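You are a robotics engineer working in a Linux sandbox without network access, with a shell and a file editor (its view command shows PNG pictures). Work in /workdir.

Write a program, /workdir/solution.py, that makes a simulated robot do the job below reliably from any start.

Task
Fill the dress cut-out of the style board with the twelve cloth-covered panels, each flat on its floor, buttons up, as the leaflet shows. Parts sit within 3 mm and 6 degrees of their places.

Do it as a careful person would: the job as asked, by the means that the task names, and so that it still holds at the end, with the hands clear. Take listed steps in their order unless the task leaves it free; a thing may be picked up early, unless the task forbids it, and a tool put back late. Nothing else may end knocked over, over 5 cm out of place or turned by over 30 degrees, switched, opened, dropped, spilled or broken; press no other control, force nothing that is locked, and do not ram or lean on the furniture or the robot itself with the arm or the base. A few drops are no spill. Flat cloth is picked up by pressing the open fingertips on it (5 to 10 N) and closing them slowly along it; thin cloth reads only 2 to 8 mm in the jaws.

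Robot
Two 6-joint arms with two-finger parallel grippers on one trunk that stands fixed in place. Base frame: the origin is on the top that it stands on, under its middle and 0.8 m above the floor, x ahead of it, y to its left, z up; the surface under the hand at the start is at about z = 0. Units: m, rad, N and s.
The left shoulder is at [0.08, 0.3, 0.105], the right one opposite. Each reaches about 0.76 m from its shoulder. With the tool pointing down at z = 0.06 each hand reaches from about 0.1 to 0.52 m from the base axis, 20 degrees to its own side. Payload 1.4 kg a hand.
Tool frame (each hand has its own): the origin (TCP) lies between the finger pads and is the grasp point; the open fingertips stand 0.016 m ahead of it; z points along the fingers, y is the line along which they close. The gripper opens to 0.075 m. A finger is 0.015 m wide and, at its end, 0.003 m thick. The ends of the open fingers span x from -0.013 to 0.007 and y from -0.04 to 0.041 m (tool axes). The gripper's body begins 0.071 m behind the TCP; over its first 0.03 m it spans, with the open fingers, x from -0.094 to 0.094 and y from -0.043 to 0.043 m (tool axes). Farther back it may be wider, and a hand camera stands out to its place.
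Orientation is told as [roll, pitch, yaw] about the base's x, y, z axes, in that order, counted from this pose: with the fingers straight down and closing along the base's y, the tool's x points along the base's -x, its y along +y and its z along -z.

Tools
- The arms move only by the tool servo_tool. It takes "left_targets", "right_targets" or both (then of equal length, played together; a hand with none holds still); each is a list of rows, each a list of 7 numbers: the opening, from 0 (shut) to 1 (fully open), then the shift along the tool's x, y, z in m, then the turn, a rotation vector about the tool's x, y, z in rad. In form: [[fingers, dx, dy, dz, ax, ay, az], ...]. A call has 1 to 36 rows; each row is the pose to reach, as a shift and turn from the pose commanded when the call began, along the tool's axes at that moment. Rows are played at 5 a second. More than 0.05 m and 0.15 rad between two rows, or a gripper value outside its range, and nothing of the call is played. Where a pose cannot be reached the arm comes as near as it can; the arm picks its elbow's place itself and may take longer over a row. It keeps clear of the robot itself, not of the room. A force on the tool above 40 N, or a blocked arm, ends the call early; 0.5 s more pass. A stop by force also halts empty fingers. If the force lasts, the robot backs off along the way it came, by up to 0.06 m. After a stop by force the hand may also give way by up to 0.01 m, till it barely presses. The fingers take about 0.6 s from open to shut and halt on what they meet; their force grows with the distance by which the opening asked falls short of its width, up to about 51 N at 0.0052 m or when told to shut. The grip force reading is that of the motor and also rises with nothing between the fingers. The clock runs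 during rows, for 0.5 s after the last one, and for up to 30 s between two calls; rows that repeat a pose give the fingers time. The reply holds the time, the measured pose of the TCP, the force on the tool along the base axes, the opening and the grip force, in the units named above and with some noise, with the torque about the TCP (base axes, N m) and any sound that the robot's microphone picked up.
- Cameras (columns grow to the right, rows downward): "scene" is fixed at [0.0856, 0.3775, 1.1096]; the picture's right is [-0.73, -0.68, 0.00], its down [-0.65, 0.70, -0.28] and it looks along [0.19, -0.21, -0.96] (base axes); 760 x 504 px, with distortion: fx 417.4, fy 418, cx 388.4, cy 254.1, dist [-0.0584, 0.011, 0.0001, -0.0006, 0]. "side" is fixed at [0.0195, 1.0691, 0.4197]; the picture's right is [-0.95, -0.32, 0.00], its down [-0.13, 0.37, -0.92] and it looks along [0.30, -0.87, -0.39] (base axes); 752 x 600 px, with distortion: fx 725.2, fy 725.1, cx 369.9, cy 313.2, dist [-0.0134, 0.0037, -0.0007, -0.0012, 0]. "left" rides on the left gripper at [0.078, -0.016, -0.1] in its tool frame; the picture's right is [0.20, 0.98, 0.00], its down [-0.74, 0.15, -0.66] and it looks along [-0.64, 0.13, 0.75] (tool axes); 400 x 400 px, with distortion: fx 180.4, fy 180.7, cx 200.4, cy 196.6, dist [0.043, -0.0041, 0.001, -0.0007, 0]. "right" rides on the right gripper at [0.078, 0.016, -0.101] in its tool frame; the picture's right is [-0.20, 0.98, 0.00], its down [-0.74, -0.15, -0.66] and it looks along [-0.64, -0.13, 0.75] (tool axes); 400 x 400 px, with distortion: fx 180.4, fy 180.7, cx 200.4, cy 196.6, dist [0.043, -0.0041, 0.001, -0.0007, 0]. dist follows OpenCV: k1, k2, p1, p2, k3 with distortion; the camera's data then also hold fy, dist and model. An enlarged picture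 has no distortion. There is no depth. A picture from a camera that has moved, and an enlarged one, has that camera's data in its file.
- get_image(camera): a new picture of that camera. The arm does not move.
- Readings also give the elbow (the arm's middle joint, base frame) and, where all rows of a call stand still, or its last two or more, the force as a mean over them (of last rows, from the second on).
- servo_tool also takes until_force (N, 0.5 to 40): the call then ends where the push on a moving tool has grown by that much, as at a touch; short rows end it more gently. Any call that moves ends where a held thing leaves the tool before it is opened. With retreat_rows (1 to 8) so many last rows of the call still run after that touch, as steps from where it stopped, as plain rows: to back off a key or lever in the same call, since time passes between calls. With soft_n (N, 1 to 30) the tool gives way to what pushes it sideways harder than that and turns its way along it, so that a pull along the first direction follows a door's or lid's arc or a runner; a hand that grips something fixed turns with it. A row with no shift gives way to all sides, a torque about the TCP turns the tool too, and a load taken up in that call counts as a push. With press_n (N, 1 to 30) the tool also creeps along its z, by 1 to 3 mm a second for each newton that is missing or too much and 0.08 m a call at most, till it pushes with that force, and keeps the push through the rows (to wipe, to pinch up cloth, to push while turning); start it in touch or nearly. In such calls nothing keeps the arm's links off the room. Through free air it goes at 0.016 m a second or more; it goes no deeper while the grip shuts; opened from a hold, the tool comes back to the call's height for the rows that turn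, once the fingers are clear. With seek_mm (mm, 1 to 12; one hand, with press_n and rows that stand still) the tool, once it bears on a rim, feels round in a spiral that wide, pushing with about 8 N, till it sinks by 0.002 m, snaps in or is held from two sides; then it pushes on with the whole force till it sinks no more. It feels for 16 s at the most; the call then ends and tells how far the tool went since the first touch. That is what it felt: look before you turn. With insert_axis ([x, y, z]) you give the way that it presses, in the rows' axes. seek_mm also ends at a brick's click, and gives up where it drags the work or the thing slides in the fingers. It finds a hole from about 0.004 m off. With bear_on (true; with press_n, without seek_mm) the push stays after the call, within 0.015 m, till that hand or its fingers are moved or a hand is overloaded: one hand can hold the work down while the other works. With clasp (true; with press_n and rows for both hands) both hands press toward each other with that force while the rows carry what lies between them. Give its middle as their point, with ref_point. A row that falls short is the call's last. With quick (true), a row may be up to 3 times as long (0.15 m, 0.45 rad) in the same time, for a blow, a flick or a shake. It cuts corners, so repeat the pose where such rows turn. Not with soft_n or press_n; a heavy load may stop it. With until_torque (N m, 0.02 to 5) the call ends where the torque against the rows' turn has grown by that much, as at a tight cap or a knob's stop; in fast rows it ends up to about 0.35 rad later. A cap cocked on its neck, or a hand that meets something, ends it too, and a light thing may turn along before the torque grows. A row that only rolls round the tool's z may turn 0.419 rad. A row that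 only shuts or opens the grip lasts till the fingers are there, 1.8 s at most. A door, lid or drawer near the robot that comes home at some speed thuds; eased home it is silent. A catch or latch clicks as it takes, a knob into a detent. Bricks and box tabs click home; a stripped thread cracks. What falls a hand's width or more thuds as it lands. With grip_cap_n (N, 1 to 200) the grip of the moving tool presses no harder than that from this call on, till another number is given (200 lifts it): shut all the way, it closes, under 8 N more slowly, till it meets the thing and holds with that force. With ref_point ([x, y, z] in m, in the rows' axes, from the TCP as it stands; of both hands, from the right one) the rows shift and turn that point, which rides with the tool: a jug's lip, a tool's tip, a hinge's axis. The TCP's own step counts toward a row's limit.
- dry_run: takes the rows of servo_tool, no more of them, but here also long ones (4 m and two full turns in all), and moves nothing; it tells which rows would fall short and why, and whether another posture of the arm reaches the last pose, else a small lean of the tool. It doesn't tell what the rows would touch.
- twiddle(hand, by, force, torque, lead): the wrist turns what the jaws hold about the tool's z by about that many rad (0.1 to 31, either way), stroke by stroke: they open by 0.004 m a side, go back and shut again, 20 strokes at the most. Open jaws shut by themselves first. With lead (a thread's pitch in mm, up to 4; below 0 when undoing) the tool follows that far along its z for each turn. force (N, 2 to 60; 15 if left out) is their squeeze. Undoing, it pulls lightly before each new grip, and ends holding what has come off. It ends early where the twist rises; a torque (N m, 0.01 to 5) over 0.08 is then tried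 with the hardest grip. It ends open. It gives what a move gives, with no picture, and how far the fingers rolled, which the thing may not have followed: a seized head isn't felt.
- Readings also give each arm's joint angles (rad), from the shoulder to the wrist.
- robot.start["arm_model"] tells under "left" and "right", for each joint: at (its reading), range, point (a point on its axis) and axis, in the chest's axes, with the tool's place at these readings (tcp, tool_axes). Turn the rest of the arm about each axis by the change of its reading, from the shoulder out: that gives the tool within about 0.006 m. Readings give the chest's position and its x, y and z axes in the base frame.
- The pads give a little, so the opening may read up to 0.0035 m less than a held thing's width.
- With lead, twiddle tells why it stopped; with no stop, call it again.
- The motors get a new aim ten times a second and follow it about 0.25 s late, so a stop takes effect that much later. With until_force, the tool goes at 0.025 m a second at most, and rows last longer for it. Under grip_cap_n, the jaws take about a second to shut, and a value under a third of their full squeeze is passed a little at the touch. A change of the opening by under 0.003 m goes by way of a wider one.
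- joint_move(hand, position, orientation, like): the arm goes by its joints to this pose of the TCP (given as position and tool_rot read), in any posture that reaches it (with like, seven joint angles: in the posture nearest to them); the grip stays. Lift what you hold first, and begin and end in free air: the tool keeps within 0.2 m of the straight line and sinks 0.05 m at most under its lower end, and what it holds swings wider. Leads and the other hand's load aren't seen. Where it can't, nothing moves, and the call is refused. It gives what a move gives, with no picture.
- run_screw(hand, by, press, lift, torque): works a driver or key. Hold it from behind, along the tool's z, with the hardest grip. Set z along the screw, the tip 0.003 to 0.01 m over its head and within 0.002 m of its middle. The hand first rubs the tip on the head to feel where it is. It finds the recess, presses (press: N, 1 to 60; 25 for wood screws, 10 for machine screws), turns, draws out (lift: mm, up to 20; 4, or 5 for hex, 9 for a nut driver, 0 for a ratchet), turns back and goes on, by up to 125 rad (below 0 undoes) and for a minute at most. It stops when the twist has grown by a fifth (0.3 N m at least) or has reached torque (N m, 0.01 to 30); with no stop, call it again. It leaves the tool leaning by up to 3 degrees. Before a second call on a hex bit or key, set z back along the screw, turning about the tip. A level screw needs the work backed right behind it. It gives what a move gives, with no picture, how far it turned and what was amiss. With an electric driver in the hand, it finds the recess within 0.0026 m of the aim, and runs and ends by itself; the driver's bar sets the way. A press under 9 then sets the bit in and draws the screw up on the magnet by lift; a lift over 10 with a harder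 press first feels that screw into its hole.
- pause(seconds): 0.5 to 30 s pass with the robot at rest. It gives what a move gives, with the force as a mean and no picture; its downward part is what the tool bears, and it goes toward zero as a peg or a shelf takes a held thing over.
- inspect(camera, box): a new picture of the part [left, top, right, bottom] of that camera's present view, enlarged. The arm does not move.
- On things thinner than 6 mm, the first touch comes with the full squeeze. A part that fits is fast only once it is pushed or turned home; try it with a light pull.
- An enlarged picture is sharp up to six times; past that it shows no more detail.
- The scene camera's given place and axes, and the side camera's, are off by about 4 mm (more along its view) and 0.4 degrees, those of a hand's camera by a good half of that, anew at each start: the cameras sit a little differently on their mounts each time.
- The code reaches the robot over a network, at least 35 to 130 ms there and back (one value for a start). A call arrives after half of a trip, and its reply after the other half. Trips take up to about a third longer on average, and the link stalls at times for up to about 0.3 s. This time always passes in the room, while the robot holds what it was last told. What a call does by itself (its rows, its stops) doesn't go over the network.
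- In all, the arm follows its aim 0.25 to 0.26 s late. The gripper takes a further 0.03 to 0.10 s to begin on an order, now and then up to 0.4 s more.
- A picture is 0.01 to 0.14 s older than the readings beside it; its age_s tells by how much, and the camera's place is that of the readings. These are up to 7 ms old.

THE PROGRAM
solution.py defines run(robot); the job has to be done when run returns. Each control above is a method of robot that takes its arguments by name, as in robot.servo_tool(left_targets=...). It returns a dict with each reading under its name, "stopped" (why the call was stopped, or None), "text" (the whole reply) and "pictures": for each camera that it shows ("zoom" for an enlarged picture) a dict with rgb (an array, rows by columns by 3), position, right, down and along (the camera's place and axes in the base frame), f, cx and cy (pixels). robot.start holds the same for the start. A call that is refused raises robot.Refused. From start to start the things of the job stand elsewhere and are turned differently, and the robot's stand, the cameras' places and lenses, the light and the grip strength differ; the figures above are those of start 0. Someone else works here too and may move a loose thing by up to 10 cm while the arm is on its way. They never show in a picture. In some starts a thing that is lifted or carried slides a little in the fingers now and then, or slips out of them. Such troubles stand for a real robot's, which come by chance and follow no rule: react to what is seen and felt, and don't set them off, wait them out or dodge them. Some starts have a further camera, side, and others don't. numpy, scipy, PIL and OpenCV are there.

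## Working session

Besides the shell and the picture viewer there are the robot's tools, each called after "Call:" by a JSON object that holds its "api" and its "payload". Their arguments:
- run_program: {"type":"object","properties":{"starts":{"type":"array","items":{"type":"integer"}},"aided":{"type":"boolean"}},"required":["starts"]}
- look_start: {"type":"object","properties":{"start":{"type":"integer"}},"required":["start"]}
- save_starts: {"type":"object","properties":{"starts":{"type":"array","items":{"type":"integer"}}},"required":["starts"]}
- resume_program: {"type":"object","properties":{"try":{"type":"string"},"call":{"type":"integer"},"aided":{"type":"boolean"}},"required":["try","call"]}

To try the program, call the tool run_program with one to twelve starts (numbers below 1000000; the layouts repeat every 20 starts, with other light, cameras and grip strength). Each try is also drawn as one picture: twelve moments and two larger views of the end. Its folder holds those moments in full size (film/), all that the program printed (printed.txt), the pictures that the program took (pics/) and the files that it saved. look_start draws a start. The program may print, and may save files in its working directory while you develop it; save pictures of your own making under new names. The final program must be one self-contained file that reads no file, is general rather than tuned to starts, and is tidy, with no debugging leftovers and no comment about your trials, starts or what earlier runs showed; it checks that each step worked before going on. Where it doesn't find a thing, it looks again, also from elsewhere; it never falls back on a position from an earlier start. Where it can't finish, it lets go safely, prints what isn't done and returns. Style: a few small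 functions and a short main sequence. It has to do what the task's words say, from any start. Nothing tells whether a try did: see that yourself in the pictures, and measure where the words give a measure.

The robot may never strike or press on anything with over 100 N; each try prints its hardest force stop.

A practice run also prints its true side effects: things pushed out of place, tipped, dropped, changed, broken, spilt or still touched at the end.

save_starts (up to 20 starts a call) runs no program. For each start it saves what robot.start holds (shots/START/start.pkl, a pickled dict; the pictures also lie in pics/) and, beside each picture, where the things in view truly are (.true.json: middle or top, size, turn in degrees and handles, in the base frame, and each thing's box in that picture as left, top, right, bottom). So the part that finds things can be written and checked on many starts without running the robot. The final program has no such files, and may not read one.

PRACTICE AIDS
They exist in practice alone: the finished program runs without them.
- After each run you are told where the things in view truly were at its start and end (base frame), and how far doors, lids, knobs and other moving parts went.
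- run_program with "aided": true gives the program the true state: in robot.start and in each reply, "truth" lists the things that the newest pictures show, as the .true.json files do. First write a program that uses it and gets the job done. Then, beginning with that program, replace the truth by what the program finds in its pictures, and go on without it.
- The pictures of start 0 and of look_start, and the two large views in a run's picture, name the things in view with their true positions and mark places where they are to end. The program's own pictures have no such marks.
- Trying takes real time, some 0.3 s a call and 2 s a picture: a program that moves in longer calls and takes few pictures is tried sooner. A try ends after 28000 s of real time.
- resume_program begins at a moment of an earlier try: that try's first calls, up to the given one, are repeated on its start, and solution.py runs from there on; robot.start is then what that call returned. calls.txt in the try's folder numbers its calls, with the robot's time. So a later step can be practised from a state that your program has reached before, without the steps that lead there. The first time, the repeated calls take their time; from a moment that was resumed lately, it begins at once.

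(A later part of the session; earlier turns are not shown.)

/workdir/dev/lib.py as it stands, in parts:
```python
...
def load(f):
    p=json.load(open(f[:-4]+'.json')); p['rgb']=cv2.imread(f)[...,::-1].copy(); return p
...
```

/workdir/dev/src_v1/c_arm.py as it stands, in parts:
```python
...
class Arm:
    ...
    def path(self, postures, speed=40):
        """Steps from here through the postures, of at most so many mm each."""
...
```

Call:
{"api": "run_program", "payload": {"starts": [159,170,165,166,168,172,173,179]}}

```text
start 159: the program ran to its end; ended at 776 s after 324 calls; force stops 0; side effects: none; picture: runs/020_start159/film.png
truly, at the start (base frame, m): dress style board middle [0.382, 0.11, 0.011], turned -90.0 degrees; pink bodice panel middle [0.476, -0.092, 0.024], turned -84.0 degrees; yellow bodice panel middle [0.29, 0.31, 0.024], turned -98.0 degrees; green sleeve panel middle [0.443, -0.193, 0.024], turned -64.0 degrees; blue sleeve panel middle [0.383, 0.397, 0.024], turned -115.0 degrees; purple waistband panel middle [0.39, 0.307, 0.024], turned -10.0 degrees; orange peplum panel middle [0.603, -0.169, 0.015], turned -106.0 degrees; teal peplum panel middle [0.249, 0.408, 0.024], turned 90.0 degrees; blue gore panel middle [0.465, -0.334, 0.015], turned 93.0 degrees; red gore panel middle [0.375, -0.09, 0.024], turned -78.0 degrees; green gore panel middle [0.464, 0.498, 0.015], turned 64.0 degrees; yellow flounce panel middle [0.474, 0.398, 0.024], turned -5.0 degrees; pink flounce panel middle [0.278, -0.094, 0.024], turned 174.0 degrees; first panel board middle [0.382, 0.357, 0.007], turned -90.0 degrees; yellow tailor chalk middle [0.376, -0.412, 0.004], turned -70.0 degrees; second panel board middle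 [0.382, -0.137, 0.007], turned -90.0 degrees
truly, at the end (base frame, m): dress style board middle [0.382, 0.11, 0.011], turned -90.0 degrees; pink bodice panel middle [0.474, 0.136, 0.029], turned -90.0 degrees; yellow bodice panel middle [0.474, 0.084, 0.029], turned -90.0 degrees; green sleeve panel middle [0.483, 0.185, 0.029], turned -90.0 degrees; blue sleeve panel middle [0.484, 0.035, 0.029], turned -90.0 degrees; purple waistband panel middle [0.418, 0.11, 0.029], turned -90.0 degrees; orange peplum panel middle [0.383, 0.143, 0.029], turned -90.0 degrees; teal peplum panel middle [0.383, 0.076, 0.029], turned -90.0 degrees; blue gore panel middle [0.327, 0.148, 0.029], turned -90.0 degrees; red gore panel middle [0.329, 0.109, 0.029], turned -90.0 degrees; green gore panel middle [0.327, 0.071, 0.029], turned -90.0 degrees; yellow flounce panel middle [0.269, 0.158, 0.029], turned -90.0 degrees; pink flounce panel middle [0.269, 0.062, 0.029], turned -89.0 degrees; yellow tailor chalk middle [0.376, -0.412, 0.004], turned -70.0 degrees; green tape measure middle [0.256, -0.46, 0.002], its own corners [[0.217, -0.397, 0.0], [0.271, -0.368, 0.0], [0.253, -0.373, 0.0], [0.199, -0.403, 0.0]], 97% lying open; pattern weight middle [0.38, -0.53, 0.02], turned -90.0 degrees
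All twelve panels sit in the cut-out.

start 170: the program ran to its end; ended at 802 s after 348 calls; force stops 0; side effects: none; picture: runs/020_start170/film.png
truly, at the start (base frame, m): dress style board middle [0.382, 0.26, 0.011], turned -90.0 degrees; pink bodice panel middle [0.381, -0.046, 0.024], turned -96.0 degrees; yellow bodice panel middle [0.222, 0.644, 0.015], turned -44.0 degrees; green sleeve panel middle [0.546, -0.2, 0.015], turned 176.0 degrees; blue sleeve panel middle [0.421, 0.496, 0.024], turned 66.0 degrees; purple waistband panel middle [0.183, 0.538, 0.015], turned 13.0 degrees; orange peplum panel middle [0.639, -0.063, 0.015], turned 168.0 degrees; teal peplum panel middle [0.509, 0.496, 0.024], turned 83.0 degrees; blue gore panel middle [0.274, -0.05, 0.024], turned 117.0 degrees; red gore panel middle [0.186, -0.042, 0.015], turned 7.0 degrees; green gore panel middle [0.352, 0.642, 0.015], turned -86.0 degrees; yellow flounce panel middle [0.495, 0.643, 0.015], turned 179.0 degrees; pink flounce panel middle [0.278, 0.056, 0.024], turned 174.0 degrees; yellow tailor chalk middle [0.376, -0.262, 0.004], turned -70.0 degrees; pattern weight middle [0.38, -0.38, 0.02], turned -90.0 degrees; green tape measure middle [0.256, -0.31, 0.002], its own corners [[0.217, -0.247, 0.0], [0.271, -0.218, 0.0], [0.253, -0.223, 0.0], [0.199, -0.253, 0.0]], 97% lying open
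truly, at the end (base frame, m): dress style board middle [0.382, 0.26, 0.011], turned -90.0 degrees; pink bodice panel middle [0.474, 0.286, 0.029], turned -90.0 degrees; yellow bodice panel middle [0.474, 0.234, 0.029], turned -90.0 degrees; green sleeve panel middle [0.484, 0.335, 0.029], turned -90.0 degrees; blue sleeve panel middle [0.483, 0.185, 0.029], turned -90.0 degrees; purple waistband panel middle [0.418, 0.26, 0.029], turned -90.0 degrees; orange peplum panel middle [0.382, 0.294, 0.029], turned -90.0 degrees; teal peplum panel middle [0.383, 0.227, 0.029], turned -90.0 degrees; blue gore panel middle [0.328, 0.299, 0.029], turned -90.0 degrees; red gore panel middle [0.328, 0.262, 0.029], turned -90.0 degrees; green gore panel middle [0.327, 0.221, 0.029], turned -90.0 degrees; yellow flounce panel middle [0.268, 0.308, 0.029], turned -90.0 degrees; pink flounce panel middle [0.268, 0.213, 0.029], turned -90.0 degrees; pattern weight middle [0.38, -0.38, 0.02], turned -90.0 degrees; pattern weight middle [0.4, -0.465, 0.02], turned -90.0 degrees; green tape measure middle [0.256, -0.31, 0.002], its own corners [[0.217, -0.247, 0.0], [0.271, -0.218, 0.0], [0.253, -0.223, 0.0], [0.199, -0.253, 0.0]], 97% lying open
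All twelve panels sit in the cut-out.

start 165: the program ran to its end; ended at 728 s after 317 calls; force stops 0; side effects: none; picture: runs/020_start165/film.png
truly, at the start (base frame, m): dress style board middle [0.332, 0.21, 0.011], turned -90.0 degrees; pink bodice panel middle [0.426, 0.008, 0.024], turned -84.0 degrees; yellow bodice panel middle [0.24, 0.41, 0.024], turned -98.0 degrees; green sleeve panel middle [0.404, -0.075, 0.024], turned 6.0 degrees; blue sleeve panel middle [0.417, 0.591, 0.015], turned -95.0 degrees; purple waistband panel middle [0.327, 0.59, 0.015], turned -60.0 degrees; orange peplum panel middle [0.372, -0.208, 0.015], turned 173.0 degrees; teal peplum panel middle [0.203, 0.59, 0.015], turned 159.0 degrees; blue gore panel middle [0.23, -0.082, 0.024], turned -100.0 degrees; red gore panel middle [0.325, 0.01, 0.024], turned -78.0 degrees; green gore panel middle [0.439, 0.406, 0.024], turned -85.0 degrees; yellow flounce panel middle [0.424, 0.498, 0.024], turned -5.0 degrees; pink flounce panel middle [0.228, 0.006, 0.024], turned 174.0 degrees; yellow tailor chalk middle [0.326, -0.312, 0.004], turned -70.0 degrees; first panel board middle [0.332, 0.457, 0.007], turned -90.0 degrees; pattern weight middle [0.33, -0.43, 0.02], turned -90.0 degrees
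truly, at the end (base frame, m): dress style board middle [0.332, 0.21, 0.011], turned -90.0 degrees; pink bodice panel middle [0.424, 0.236, 0.029], turned -90.0 degrees; yellow bodice panel middle [0.423, 0.185, 0.029], turned -90.0 degrees; green sleeve panel middle [0.432, 0.286, 0.029], turned -90.0 degrees; blue sleeve panel middle [0.433, 0.134, 0.029], turned -90.0 degrees; purple waistband panel middle [0.366, 0.21, 0.029], turned -90.0 degrees; orange peplum panel middle [0.332, 0.244, 0.029], turned -90.0 degrees; teal peplum panel middle [0.332, 0.178, 0.029], turned -90.0 degrees; blue gore panel middle [0.277, 0.248, 0.029], turned -90.0 degrees; red gore panel middle [0.278, 0.21, 0.029], turned -90.0 degrees; green gore panel middle [0.278, 0.171, 0.029], turned -90.0 degrees; yellow flounce panel middle [0.218, 0.258, 0.029], turned -90.0 degrees; pink flounce panel middle [0.218, 0.162, 0.029], turned -89.0 degrees; pattern weight middle [0.33, -0.43, 0.02], turned -90.0 degrees; yellow tailor chalk middle [0.326, -0.312, 0.004], turned -70.0 degrees; pattern weight middle [0.35, -0.515, 0.02], turned -90.0 degrees
orange peplum: it isn't where it was
All twelve panels sit in the cut-out.

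start 166: the program ran to its end; ended at 728 s after 316 calls; force stops 0; side effects: none; picture: runs/020_start166/film.png
truly, at the start (base frame, m): dress style board middle [0.382, 0.16, 0.011], turned -90.0 degrees; pink bodice panel middle [0.465, -0.042, 0.024], turned -84.0 degrees; yellow bodice panel middle [0.29, 0.36, 0.024], turned -98.0 degrees; green sleeve panel middle [0.412, -0.136, 0.024], turned -82.0 degrees; blue sleeve panel middle [0.479, 0.451, 0.024], turned 63.0 degrees; purple waistband panel middle [0.183, 0.46, 0.015], turned -36.0 degrees; orange peplum panel middle [0.509, -0.22, 0.015], turned 158.0 degrees; teal peplum panel middle [0.316, 0.455, 0.024], turned -29.0 degrees; blue gore panel middle [0.27, -0.133, 0.024], turned -100.0 degrees; red gore panel middle [0.365, -0.04, 0.024], turned -78.0 degrees; green gore panel middle [0.459, 0.342, 0.024], turned 80.0 degrees; yellow flounce panel middle [0.336, 0.555, 0.015], turned -72.0 degrees; pink flounce panel middle [0.267, -0.045, 0.024], turned 174.0 degrees; yellow tailor chalk middle [0.376, -0.362, 0.004], turned -70.0 degrees; first panel board middle [0.382, 0.407, 0.007], turned -90.0 degrees; pattern weight middle [0.38, -0.48, 0.02], turned -90.0 degrees
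truly, at the end (base frame, m): dress style board middle [0.382, 0.16, 0.011], turned -90.0 degrees; pink bodice panel middle [0.474, 0.186, 0.029], turned -90.0 degrees; yellow bodice panel middle [0.474, 0.134, 0.029], turned -89.0 degrees; green sleeve panel middle [0.482, 0.236, 0.029], turned -90.0 degrees; blue sleeve panel middle [0.482, 0.085, 0.029], turned -90.0 degrees; purple waistband panel middle [0.417, 0.16, 0.029], turned -89.0 degrees; orange peplum panel middle [0.383, 0.194, 0.029], turned -90.0 degrees; teal peplum panel middle [0.382, 0.127, 0.029], turned -90.0 degrees; blue gore panel middle [0.327, 0.198, 0.029], turned -90.0 degrees; red gore panel middle [0.327, 0.159, 0.029], turned -90.0 degrees; green gore panel middle [0.328, 0.121, 0.029], turned -90.0 degrees; yellow flounce panel middle [0.268, 0.208, 0.029], turned -89.0 degrees; pink flounce panel middle [0.267, 0.111, 0.029], turned -90.0 degrees; green tape measure middle [0.256, -0.41, 0.002], its own corners [[0.217, -0.347, 0.0], [0.271, -0.318, 0.0], [0.253, -0.323, 0.0], [0.199, -0.353, 0.0]], 97% lying open; yellow tailor chalk middle [0.376, -0.362, 0.004], turned -70.0 degrees; pattern weight middle [0.38, -0.48, 0.02], turned -90.0 degrees
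All twelve panels sit in the cut-out.

start 168: the program ran to its end; ended at 892 s after 363 calls; force stops 0; side effects: none; picture: runs/020_start168/film.png
truly, at the start (base frame, m): dress style board middle [0.382, 0.11, 0.011], turned -90.0 degrees; pink bodice panel middle [0.496, -0.162, 0.024], turned 120.0 degrees; yellow bodice panel middle [0.274, 0.312, 0.024], turned 71.0 degrees; green sleeve panel middle [0.366, -0.192, 0.024], turned -85.0 degrees; blue sleeve panel middle [0.383, 0.397, 0.024], turned -115.0 degrees; purple waistband panel middle [0.648, 0.411, 0.015], turned -109.0 degrees; orange peplum panel middle [0.459, -0.273, 0.015], turned 100.0 degrees; teal peplum panel middle [0.276, 0.396, 0.024], turned -165.0 degrees; blue gore panel middle [0.28, -0.182, 0.024], turned -100.0 degrees; red gore panel middle [0.375, -0.09, 0.024], turned -78.0 degrees; green gore panel middle [0.476, 0.378, 0.024], turned 138.0 degrees; yellow flounce panel middle [0.436, 0.496, 0.016], turned 18.0 degrees; pink flounce panel middle [0.278, -0.094, 0.024], turned 174.0 degrees; first panel board middle [0.382, 0.357, 0.007], turned -90.0 degrees; yellow tailor chalk middle [0.376, -0.412, 0.004], turned -70.0 degrees; second panel board middle [0.382, -0.137, 0.007], turned -90.0 degrees
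truly, at the end (base frame, m): dress style board middle [0.382, 0.11, 0.011], turned -90.0 degrees; pink bodice panel middle [0.474, 0.136, 0.029], turned -90.0 degrees; yellow bodice panel middle [0.474, 0.085, 0.029], turned -90.0 degrees; green sleeve panel middle [0.484, 0.185, 0.029], turned -90.0 degrees; blue sleeve panel middle [0.484, 0.036, 0.029], turned -90.0 degrees; purple waistband panel middle [0.416, 0.111, 0.029], turned -90.0 degrees; orange peplum panel middle [0.383, 0.144, 0.029], turned -90.0 degrees; teal peplum panel middle [0.383, 0.077, 0.029], turned -90.0 degrees; blue gore panel middle [0.328, 0.149, 0.029], turned -90.0 degrees; red gore panel middle [0.327, 0.11, 0.029], turned -90.0 degrees; green gore panel middle [0.327, 0.072, 0.029], turned -90.0 degrees; yellow flounce panel middle [0.268, 0.158, 0.029], turned -90.0 degrees; pink flounce panel middle [0.268, 0.063, 0.029], turned -90.0 degrees; yellow tailor chalk middle [0.376, -0.412, 0.004], turned -70.0 degrees; green tape measure middle [0.256, -0.46, 0.002], its own corners [[0.217, -0.397, 0.0], [0.271, -0.368, 0.0], [0.253, -0.373, 0.0], [0.199, -0.403, 0.0]], 97% lying open; pattern weight middle [0.38, -0.53, 0.02], turned -90.0 degrees
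All twelve panels sit in the cut-out.

start 172: the program ran to its end; ended at 739 s after 321 calls; force stops 0; side effects: none; picture: runs/020_start172/film.png
truly, at the start (base frame, m): dress style board middle [0.332, 0.21, 0.011], turned -90.0 degrees; pink bodice panel middle [0.426, 0.008, 0.024], turned -84.0 degrees; yellow bodice panel middle [0.24, 0.39, 0.024], turned -98.0 degrees; green sleeve panel middle [0.617, -0.083, 0.015], turned -180.0 degrees; blue sleeve panel middle [0.294, 0.475, 0.024], turned -169.0 degrees; purple waistband panel middle [0.34, 0.387, 0.024], turned -10.0 degrees; orange peplum panel middle [0.528, -0.228, 0.015], turned -3.0 degrees; teal peplum panel middle [0.3, 0.589, 0.015], turned -72.0 degrees; blue gore panel middle [0.282, -0.084, 0.024], turned -175.0 degrees; red gore panel middle [0.325, 0.01, 0.024], turned -78.0 degrees; green gore panel middle [0.439, 0.386, 0.024], turned -85.0 degrees; yellow flounce panel middle [0.424, 0.478, 0.024], turned -5.0 degrees; pink flounce panel middle [0.228, 0.006, 0.024], turned 174.0 degrees; yellow tailor chalk middle [0.326, -0.312, 0.004], turned -70.0 degrees; first panel board middle [0.332, 0.437, 0.007], turned -90.0 degrees; pattern weight middle [0.33, -0.43, 0.02], turned -90.0 degrees
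truly, at the end (base frame, m): dress style board middle [0.332, 0.21, 0.011], turned -90.0 degrees; pink bodice panel middle [0.424, 0.236, 0.029], turned -90.0 degrees; yellow bodice panel middle [0.424, 0.185, 0.029], turned -90.0 degrees; green sleeve panel middle [0.433, 0.286, 0.029], turned -90.0 degrees; blue sleeve panel middle [0.434, 0.135, 0.029], turned -90.0 degrees; purple waistband panel middle [0.366, 0.211, 0.029], turned -90.0 degrees; orange peplum panel middle [0.333, 0.244, 0.029], turned -90.0 degrees; teal peplum panel middle [0.333, 0.176, 0.029], turned -90.0 degrees; blue gore panel middle [0.277, 0.248, 0.029], turned -90.0 degrees; red gore panel middle [0.278, 0.211, 0.029], turned -90.0 degrees; green gore panel middle [0.278, 0.172, 0.029], turned -90.0 degrees; yellow flounce panel middle [0.218, 0.257, 0.029], turned -90.0 degrees; pink flounce panel middle [0.219, 0.162, 0.029], turned -90.0 degrees; pattern weight middle [0.33, -0.43, 0.02], turned -90.0 degrees; yellow tailor chalk middle [0.326, -0.312, 0.004], turned -70.0 degrees; green tape measure middle [0.206, -0.36, 0.002], its own corners [[0.167, -0.297, 0.0], [0.221, -0.268, 0.0], [0.203, -0.273, 0.0], [0.149, -0.303, 0.0]], 97% lying open
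All twelve panels sit in the cut-out.

start 173: the program ran to its end; ended at 655 s after 294 calls; force stops 0; side effects: none; picture: runs/020_start173/film.png
truly, at the start (base frame, m): dress style board middle [0.326, 0.212, 0.011], turned -90.0 degrees; pink bodice panel middle [0.426, 0.008, 0.024], turned -84.0 degrees; yellow bodice panel middle [0.211, 0.455, 0.024], turned -176.0 degrees; green sleeve panel middle [0.329, -0.075, 0.024], turned -55.0 degrees; blue sleeve panel middle [0.363, 0.603, 0.015], turned 92.0 degrees; purple waistband panel middle [0.282, 0.528, 0.024], turned 0.0 degrees; orange peplum panel middle [0.481, -0.215, 0.015], turned -54.0 degrees; teal peplum panel middle [0.269, 0.598, 0.015], turned -163.0 degrees; blue gore panel middle [0.23, -0.082, 0.024], turned -100.0 degrees; red gore panel middle [0.325, 0.01, 0.024], turned -78.0 degrees; green gore panel middle [0.419, 0.394, 0.024], turned -90.0 degrees; yellow flounce panel middle [0.306, 0.468, 0.024], turned 168.0 degrees; pink flounce panel middle [0.228, 0.006, 0.024], turned 174.0 degrees; yellow tailor chalk middle [0.326, -0.312, 0.004], turned -70.0 degrees; first panel board middle [0.332, 0.457, 0.007], turned -90.0 degrees; pattern weight middle [0.33, -0.43, 0.02], turned -90.0 degrees
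truly, at the end (base frame, m): dress style board middle [0.326, 0.212, 0.011], turned -90.0 degrees; pink bodice panel middle [0.417, 0.238, 0.029], turned -90.0 degrees; yellow bodice panel middle [0.418, 0.187, 0.029], turned -90.0 degrees; green sleeve panel middle [0.427, 0.288, 0.029], turned -90.0 degrees; blue sleeve panel middle [0.428, 0.138, 0.029], turned -89.0 degrees; purple waistband panel middle [0.36, 0.212, 0.029], turned -89.0 degrees; orange peplum panel middle [0.326, 0.246, 0.029], turned -89.0 degrees; teal peplum panel middle [0.327, 0.178, 0.029], turned -89.0 degrees; blue gore panel middle [0.272, 0.25, 0.029], turned -89.0 degrees; red gore panel middle [0.272, 0.211, 0.029], turned -90.0 degrees; green gore panel middle [0.273, 0.173, 0.029], turned -89.0 degrees; yellow flounce panel middle [0.211, 0.258, 0.029], turned -90.0 degrees; pink flounce panel middle [0.212, 0.162, 0.029], turned -89.0 degrees; pattern weight middle [0.33, -0.43, 0.02], turned -90.0 degrees; yellow tailor chalk middle [0.326, -0.312, 0.004], turned -70.0 degrees; pattern weight middle [0.35, -0.515, 0.02], turned -90.0 degrees
All twelve panels sit in the cut-out.

start 179: the program ran to its end; ended at 769 s after 345 calls; force stops 0; side effects: none; picture: runs/020_start179/film.png
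truly, at the start (base frame, m): dress style board middle [0.382, 0.11, 0.011], turned -90.0 degrees; pink bodice panel middle [0.476, -0.092, 0.024], turned -84.0 degrees; yellow bodice panel middle [0.29, 0.31, 0.024], turned -98.0 degrees; green sleeve panel middle [0.443, -0.193, 0.024], turned -64.0 degrees; blue sleeve panel middle [0.383, 0.397, 0.024], turned -115.0 degrees; purple waistband panel middle [0.39, 0.307, 0.024], turned -10.0 degrees; orange peplum panel middle [0.603, -0.169, 0.015], turned -106.0 degrees; teal peplum panel middle [0.249, 0.408, 0.024], turned 90.0 degrees; blue gore panel middle [0.465, -0.334, 0.015], turned 93.0 degrees; red gore panel middle [0.375, -0.09, 0.024], turned -78.0 degrees; green gore panel middle [0.464, 0.498, 0.015], turned 64.0 degrees; yellow flounce panel middle [0.474, 0.398, 0.024], turned -5.0 degrees; pink flounce panel middle [0.278, -0.094, 0.024], turned 174.0 degrees; first panel board middle [0.382, 0.357, 0.007], turned -90.0 degrees; yellow tailor chalk middle [0.376, -0.412, 0.004], turned -70.0 degrees; second panel board middle [0.382, -0.137, 0.007], turned -90.0 degrees
truly, at the end (base frame, m): dress style board middle [0.382, 0.11, 0.011], turned -90.0 degrees; pink bodice panel middle [0.474, 0.136, 0.029], turned -90.0 degrees; yellow bodice panel middle [0.474, 0.085, 0.029], turned -90.0 degrees; green sleeve panel middle [0.484, 0.186, 0.029], turned -90.0 degrees; blue sleeve panel middle [0.484, 0.035, 0.029], turned -90.0 degrees; purple waistband panel middle [0.417, 0.11, 0.029], turned -90.0 degrees; orange peplum panel middle [0.603, -0.169, 0.015], turned -106.0 degrees; teal peplum panel middle [0.249, 0.408, 0.024], turned 90.0 degrees; blue gore panel middle [0.465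, -0.334, 0.015], turned 93.0 degrees; red gore panel middle [0.375, -0.09, 0.024], turned -78.0 degrees; green gore panel middle [0.464, 0.498, 0.015], turned 64.0 degrees; yellow flounce panel middle [0.474, 0.398, 0.024], turned -5.0 degrees; pink flounce panel middle [0.278, -0.094, 0.024], turned 174.0 degrees; second panel board middle [0.382, -0.137, 0.007], turned -90.0 degrees; first panel board middle [0.382, 0.357, 0.007], turned -90.0 degrees; yellow tailor chalk middle [0.376, -0.412, 0.004], turned -70.0 degrees
purple waistband: it isn't where it was
orange peplum: it can't be found
orange peplum: it can't be found
orange peplum: it can't be found
orange peplum: it can't be found
orange peplum: it can't be found
orange peplum: it can't be found
Not in place: orange peplum, teal peplum, blue gore, green gore, red gore, yellow flounce, pink flounce
```

```bash
cd /workdir; rm -rf dev/src_v3; cp -r src dev/src_v3; grep -E "^loose|find" runs/020_start179/log.txt | sed -n 9,30p; cat runs/020_start179/pics/000_scene.json; ls runs/020_start179/pics | grep 000
```

```text
   find purple waistband 0.98
loose purple waistband [386.38 301.85  19.62   1.17   0.47 -10.24] 1.26
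   find orange peplum 0.66
   find orange peplum 0.66
   find orange peplum 0.66
   find orange peplum 0.66
   find orange peplum 0.66
   find orange peplum 0.66
   find teal peplum 0.99
loose teal peplum [250.47 397.51  23.45  -0.16   0.12  90.5 ] 0.18
   find blue gore 0.97
loose blue gore [ 464.53 -336.49   16.44   -0.04   -0.11   92.84] 0.1
   find green gore 0.99
loose green gore [462.51 493.84  14.54  -0.17  -0.05  63.78] 0.17
   find red gore 0.96
loose red gore [373.19 -93.38  24.6   -0.13  -0.01 -77.98] 0.12
   find yellow flounce 0.97
loose yellow flounce [481.43 392.43  25.56  -0.59  -0.34  -4.82] 0.68
   find pink flounce 0.91
loose pink flounce [285.31 -96.28  24.72  -0.05   0.33 174.11] 0.22
   find orange peplum 0.66
   find orange peplum 0.66
{"position": [0.8227, 0.6336, 0.8005], "right": [-0.7776, 0.6288, 0.0], "down": [0.4631, 0.5727, -0.6764], "along": [-0.4253, -0.526, -0.7365], "f": 535.7, "cx": 388.4, "cy": 254.1, "fy": 536.6, "dist": [-0.0584, 0.011, 0.0001, -0.0006, 0], "model": "radial", "age_s": 0.075}000_left.json
000_left.png
000_right.json
000_right.png
000_scene.json
000_scene.png
000_side.json
000_side.png
```

View /workdir/runs/020_start179/film.png

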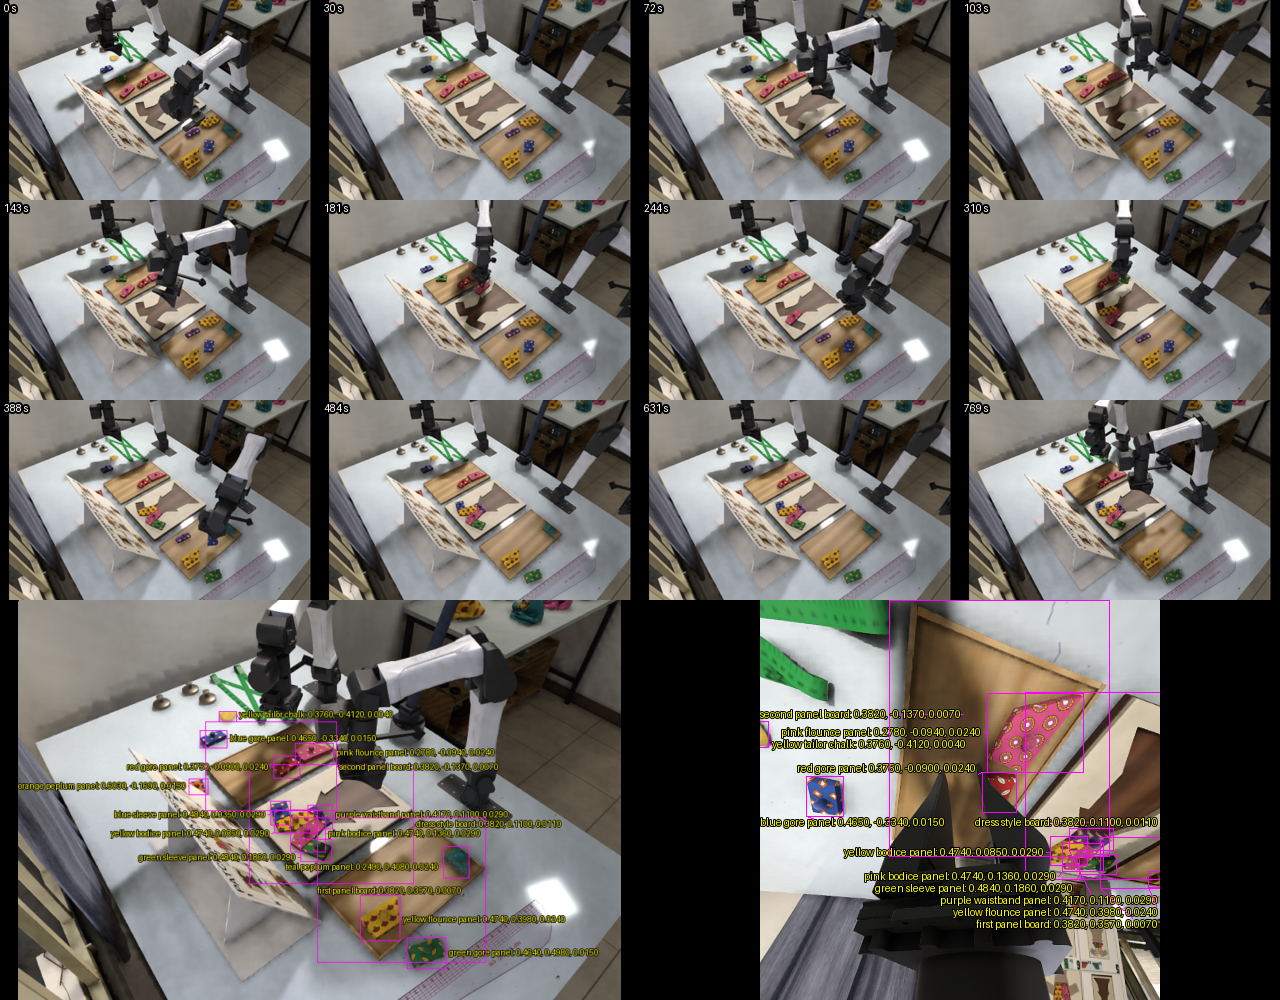

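Call:
{"api": "save_starts", "payload": {"starts": [200,201,202,203,204,205,206,207,208,209,210,211,212,213,214,215,216,217,218,219]}}

```text
shots/200: start.pkl, pics/000_scene.true.json, pics/000_right.true.json, pics/000_left.true.json, pics/000_side.true.json
shots/201: start.pkl, pics/000_scene.true.json, pics/000_right.true.json, pics/000_left.true.json, pics/000_side.true.json
shots/202: start.pkl, pics/000_scene.true.json, pics/000_right.true.json, pics/000_left.true.json, pics/000_side.true.json
shots/203: start.pkl, pics/000_scene.true.json, pics/000_right.true.json, pics/000_left.true.json, pics/000_side.true.json
shots/204: start.pkl, pics/000_scene.true.json, pics/000_right.true.json, pics/000_left.true.json, pics/000_side.true.json
shots/205: start.pkl, pics/000_scene.true.json, pics/000_right.true.json, pics/000_left.true.json, pics/000_side.true.json
shots/206: start.pkl, pics/000_scene.true.json, pics/000_right.true.json, pics/000_left.true.json, pics/000_side.true.json
shots/207: start.pkl, pics/000_scene.true.json, pics/000_right.true.json, pics/000_left.true.json, pics/000_side.true.json
shots/208: start.pkl, pics/000_scene.true.json, pics/000_right.true.json, pics/000_left.true.json, pics/000_side.true.json
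shots/209: start.pkl, pics/000_scene.true.json, pics/000_right.true.json, pics/000_left.true.json, pics/000_side.true.json
shots/210: start.pkl, pics/000_scene.true.json, pics/000_right.true.json, pics/000_left.true.json, pics/000_side.true.json
shots/211: start.pkl, pics/000_scene.true.json, pics/000_right.true.json, pics/000_left.true.json, pics/000_side.true.json
shots/212: start.pkl, pics/000_scene.true.json, pics/000_right.true.json, pics/000_left.true.json, pics/000_side.true.json
shots/213: start.pkl, pics/000_scene.true.json, pics/000_right.true.json, pics/000_left.true.json, pics/000_side.true.json
shots/214: start.pkl, pics/000_scene.true.json, pics/000_right.true.json, pics/000_left.true.json, pics/000_side.true.json
shots/215: start.pkl, pics/000_scene.true.json, pics/000_right.true.json, pics/000_left.true.json, pics/000_side.true.json
shots/216: start.pkl, pics/000_scene.true.json, pics/000_right.true.json, pics/000_left.true.json, pics/000_side.true.json
shots/217: start.pkl, pics/000_scene.true.json, pics/000_right.true.json, pics/000_left.true.json, pics/000_side.true.json
shots/218: start.pkl, pics/000_scene.true.json, pics/000_right.true.json, pics/000_left.true.json, pics/000_side.true.json
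shots/219: start.pkl, pics/000_scene.true.json, pics/000_right.true.json, pics/000_left.true.json, pics/000_side.true.json
```

```bash
cd /workdir; cat > dev/t24.py <<'EOF'
import glob,json,os,sys
for s in sorted(int(d.split('/')[-1]) for d in glob.glob('shots/*')):
    if s<int(sys.argv[1]): continue
    c=json.load(open(f'shots/{s}/pics/000_scene.json')); f=f'shots/{s}/pics/000_side.json'
    print(s,*[round(100*x) for x in c['position']],'S'+','.join(str(round(10*x)) for x in json.load(open(f))['position']) if os.path.exists(f) else '',end=' | ')
EOF
python3 dev/t24.py 0
```

```text
0 9 38 111 S0,11,4 | 1 24 37 145 S-3,9,5 | 2 11 2 106 S7,9,5 | 3 37 38 111 S0,10,4 | 4 8 -10 108 S-1,12,5 | 5 -14 35 140 S-3,-5,5 | 6 53 40 143 S0,10,4 | 7 11 31 107 S6,10,5 | 8 40 38 142 S-1,12,4 | 9 13 16 111 S-3,-5,3 | 10 3 24 113 S-8,21,6 | 11 46 40 143 S-2,-5,5 | 12 51 35 110 S-3,12,6 | 13 9 38 109 S-3,-5,6 | 14 -7 38 142 S-3,13,4 | 15 5 5 108 S7,10,5 | 16 -7 25 144 S1,11,3 | 17 37 30 147 S0,10,3 | 18 8 3 110 S1,9,6 | 19 34 44 142 S-1,9,4 | 200 29 30 115 S-1,-4,8 | 201 33 47 105 S-8,19,10 | 202 10 -12 104 S8,13,6 | 203 39 40 111 S-3,17,7 | 204 43 40 141 S-1,12,7 | 205 -21 19 139 S6,10,6 | 206 22 43 143 S-4,22,6 | 207 31 -9 109 S-2,-4,5 | 208 52 28 143 S-8,18,9 | 209 49 -1 148 S-1,8,12 | 210 9 22 115 S-7,21,8 | 211 47 44 105 S-2,16,5 | 212 34 33 112 S-3,-4,5 | 213 16 -3 110 S-2,-5,6 | 214 27 32 114 S1,11,4 | 215 4 -11 104 S7,10,4 | 216 9 31 111 S-6,10,6 | 217 50 51 143 S1,-3,10 | 218 26 -9 111 S-5,20,8 | 219 37 44 105 S0,9,4 | 
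```

```bash
cd /workdir; python3 - <<'EOF'
import glob,json,os
for d in sorted(glob.glob('runs/01[467]_*')+glob.glob('runs/020*')):
    c=json.load(open(f'{d}/pics/000_scene.json')); f=f'{d}/pics/000_side.json'
    print(d[-3:],*[round(100*x) for x in c['position']],round(c['f']),'S'+','.join(str(round(10*x)) for x in json.load(open(f))['position']) if os.path.exists(f) else '',end=' | ')
EOF
```

```text
100 32 24 115 424 S-3,-5,5 | 103 -8 3 64 330 S2,18,7 | 109 61 27 112 481 S-2,-5,5 | 118 -6 -1 105 646 S2,10,4 | 120 7 26 113 505 S1,14,5 | 123 5 37 106 446 S-6,15,6 | 129 57 30 112 421 S-1,-4,7 | 138 -3 -3 106 646 S1,10,4 | 141 40 50 140 552 S-3,9,5 | 142 6 0 104 630 S6,13,5 | 144 21 -10 110 525 S-4,-6,4 | 147 41 4 112 390 S-2,-4,7 | 149 13 -7 107 532 S-3,-5,4 | 150 -12 6 144 646 S1,12,4 | 151 52 36 107 431 S-2,10,15 | 154 6 35 109 467 S1,11,5 | 155 7 -7 106 594 S-3,17,5 | 156 -7 26 144 646 S-6,16,7 | 157 49 47 144 627 S-9,15,13 | 159 -2 31 139 646 S-1,9,4 | 159 -2 31 139 646 S-1,9,4 | 165 28 27 148 578 S-2,-4,8 | 166 38 38 109 441 S-3,12,6 | 168 43 37 106 436 S-9,16,11 | 170 10 21 115 499 S-6,17,5 | 172 52 38 109 489 S-5,15,7 | 173 23 -3 111 551 S-5,10,14 | 179 82 63 80 536 S-7,13,8 | 
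```

Call:
{"api": "save_starts", "payload": {"starts": [1020,2021,3022,4023,5024,6025,7026,8027,9028,10029,20030,30031,40032,50033,60034,70035,80036,90037,100038,179]}}

```text
shots/1020: start.pkl, pics/000_scene.true.json, pics/000_right.true.json, pics/000_left.true.json, pics/000_side.true.json
shots/2021: start.pkl, pics/000_scene.true.json, pics/000_right.true.json, pics/000_left.true.json, pics/000_side.true.json
shots/3022: start.pkl, pics/000_scene.true.json, pics/000_right.true.json, pics/000_left.true.json, pics/000_side.true.json
shots/4023: start.pkl, pics/000_scene.true.json, pics/000_right.true.json, pics/000_left.true.json, pics/000_side.true.json
shots/5024: start.pkl, pics/000_scene.true.json, pics/000_right.true.json, pics/000_left.true.json, pics/000_side.true.json
shots/6025: start.pkl, pics/000_scene.true.json, pics/000_right.true.json, pics/000_left.true.json, pics/000_side.true.json
shots/7026: start.pkl, pics/000_scene.true.json, pics/000_right.true.json, pics/000_left.true.json, pics/000_side.true.json
shots/8027: start.pkl, pics/000_scene.true.json, pics/000_right.true.json, pics/000_left.true.json, pics/000_side.true.json
shots/9028: start.pkl, pics/000_scene.true.json, pics/000_right.true.json, pics/000_left.true.json, pics/000_side.true.json
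shots/10029: start.pkl, pics/000_scene.true.json, pics/000_right.true.json, pics/000_left.true.json, pics/000_side.true.json
shots/20030: start.pkl, pics/000_scene.true.json, pics/000_right.true.json, pics/000_left.true.json, pics/000_side.true.json
shots/30031: start.pkl, pics/000_scene.true.json, pics/000_right.true.json, pics/000_left.true.json, pics/000_side.true.json
shots/40032: start.pkl, pics/000_scene.true.json, pics/000_right.true.json, pics/000_left.true.json, pics/000_side.true.json
shots/50033: start.pkl, pics/000_scene.true.json, pics/000_right.true.json, pics/000_left.true.json, pics/000_side.true.json
shots/60034: start.pkl, pics/000_scene.true.json, pics/000_right.true.json, pics/000_left.true.json, pics/000_side.true.json
shots/70035: start.pkl, pics/000_scene.true.json, pics/000_right.true.json, pics/000_left.true.json, pics/000_side.true.json
shots/80036: start.pkl, pics/000_scene.true.json, pics/000_right.true.json, pics/000_left.true.json, pics/000_side.true.json
shots/90037: start.pkl, pics/000_scene.true.json, pics/000_right.true.json, pics/000_left.true.json, pics/000_side.true.json
shots/100038: start.pkl, pics/000_scene.true.json, pics/000_right.true.json, pics/000_left.true.json, pics/000_side.true.json
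shots/179: start.pkl, pics/000_scene.true.json, pics/000_right.true.json, pics/000_left.true.json, pics/000_side.true.json
```

```bash
cd /workdir; python3 dev/t24.py 1000
```

```text
1020 5 33 111 S-4,-5,4 | 2021 7 48 104 S-2,9,3 | 3022 13 5 107 S8,9,4 | 4023 2 33 106 S-14,23,7 | 5024 1 -13 106 S2,10,3 | 6025 9 45 107 S8,10,4 | 7026 50 32 145 S-1,9,4 | 8027 9 35 106 S5,11,4 | 9028 -1 37 135 S1,9,4 | 10029 52 10 114 S1,7,9 | 20030 16 14 115 S-8,14,8 | 30031 62 31 143 S-2,-5,5 | 40032 63 46 142 S1,3,11 | 50033 9 38 109 S7,10,4 | 60034 -14 35 140 S-3,13,4 | 70035 8 -11 106 S-4,22,6 | 80036 32 29 112 S0,11,4 | 90037 62 49 142 S-1,9,4 | 100038 6 3 110 S1,9,5 | 
```

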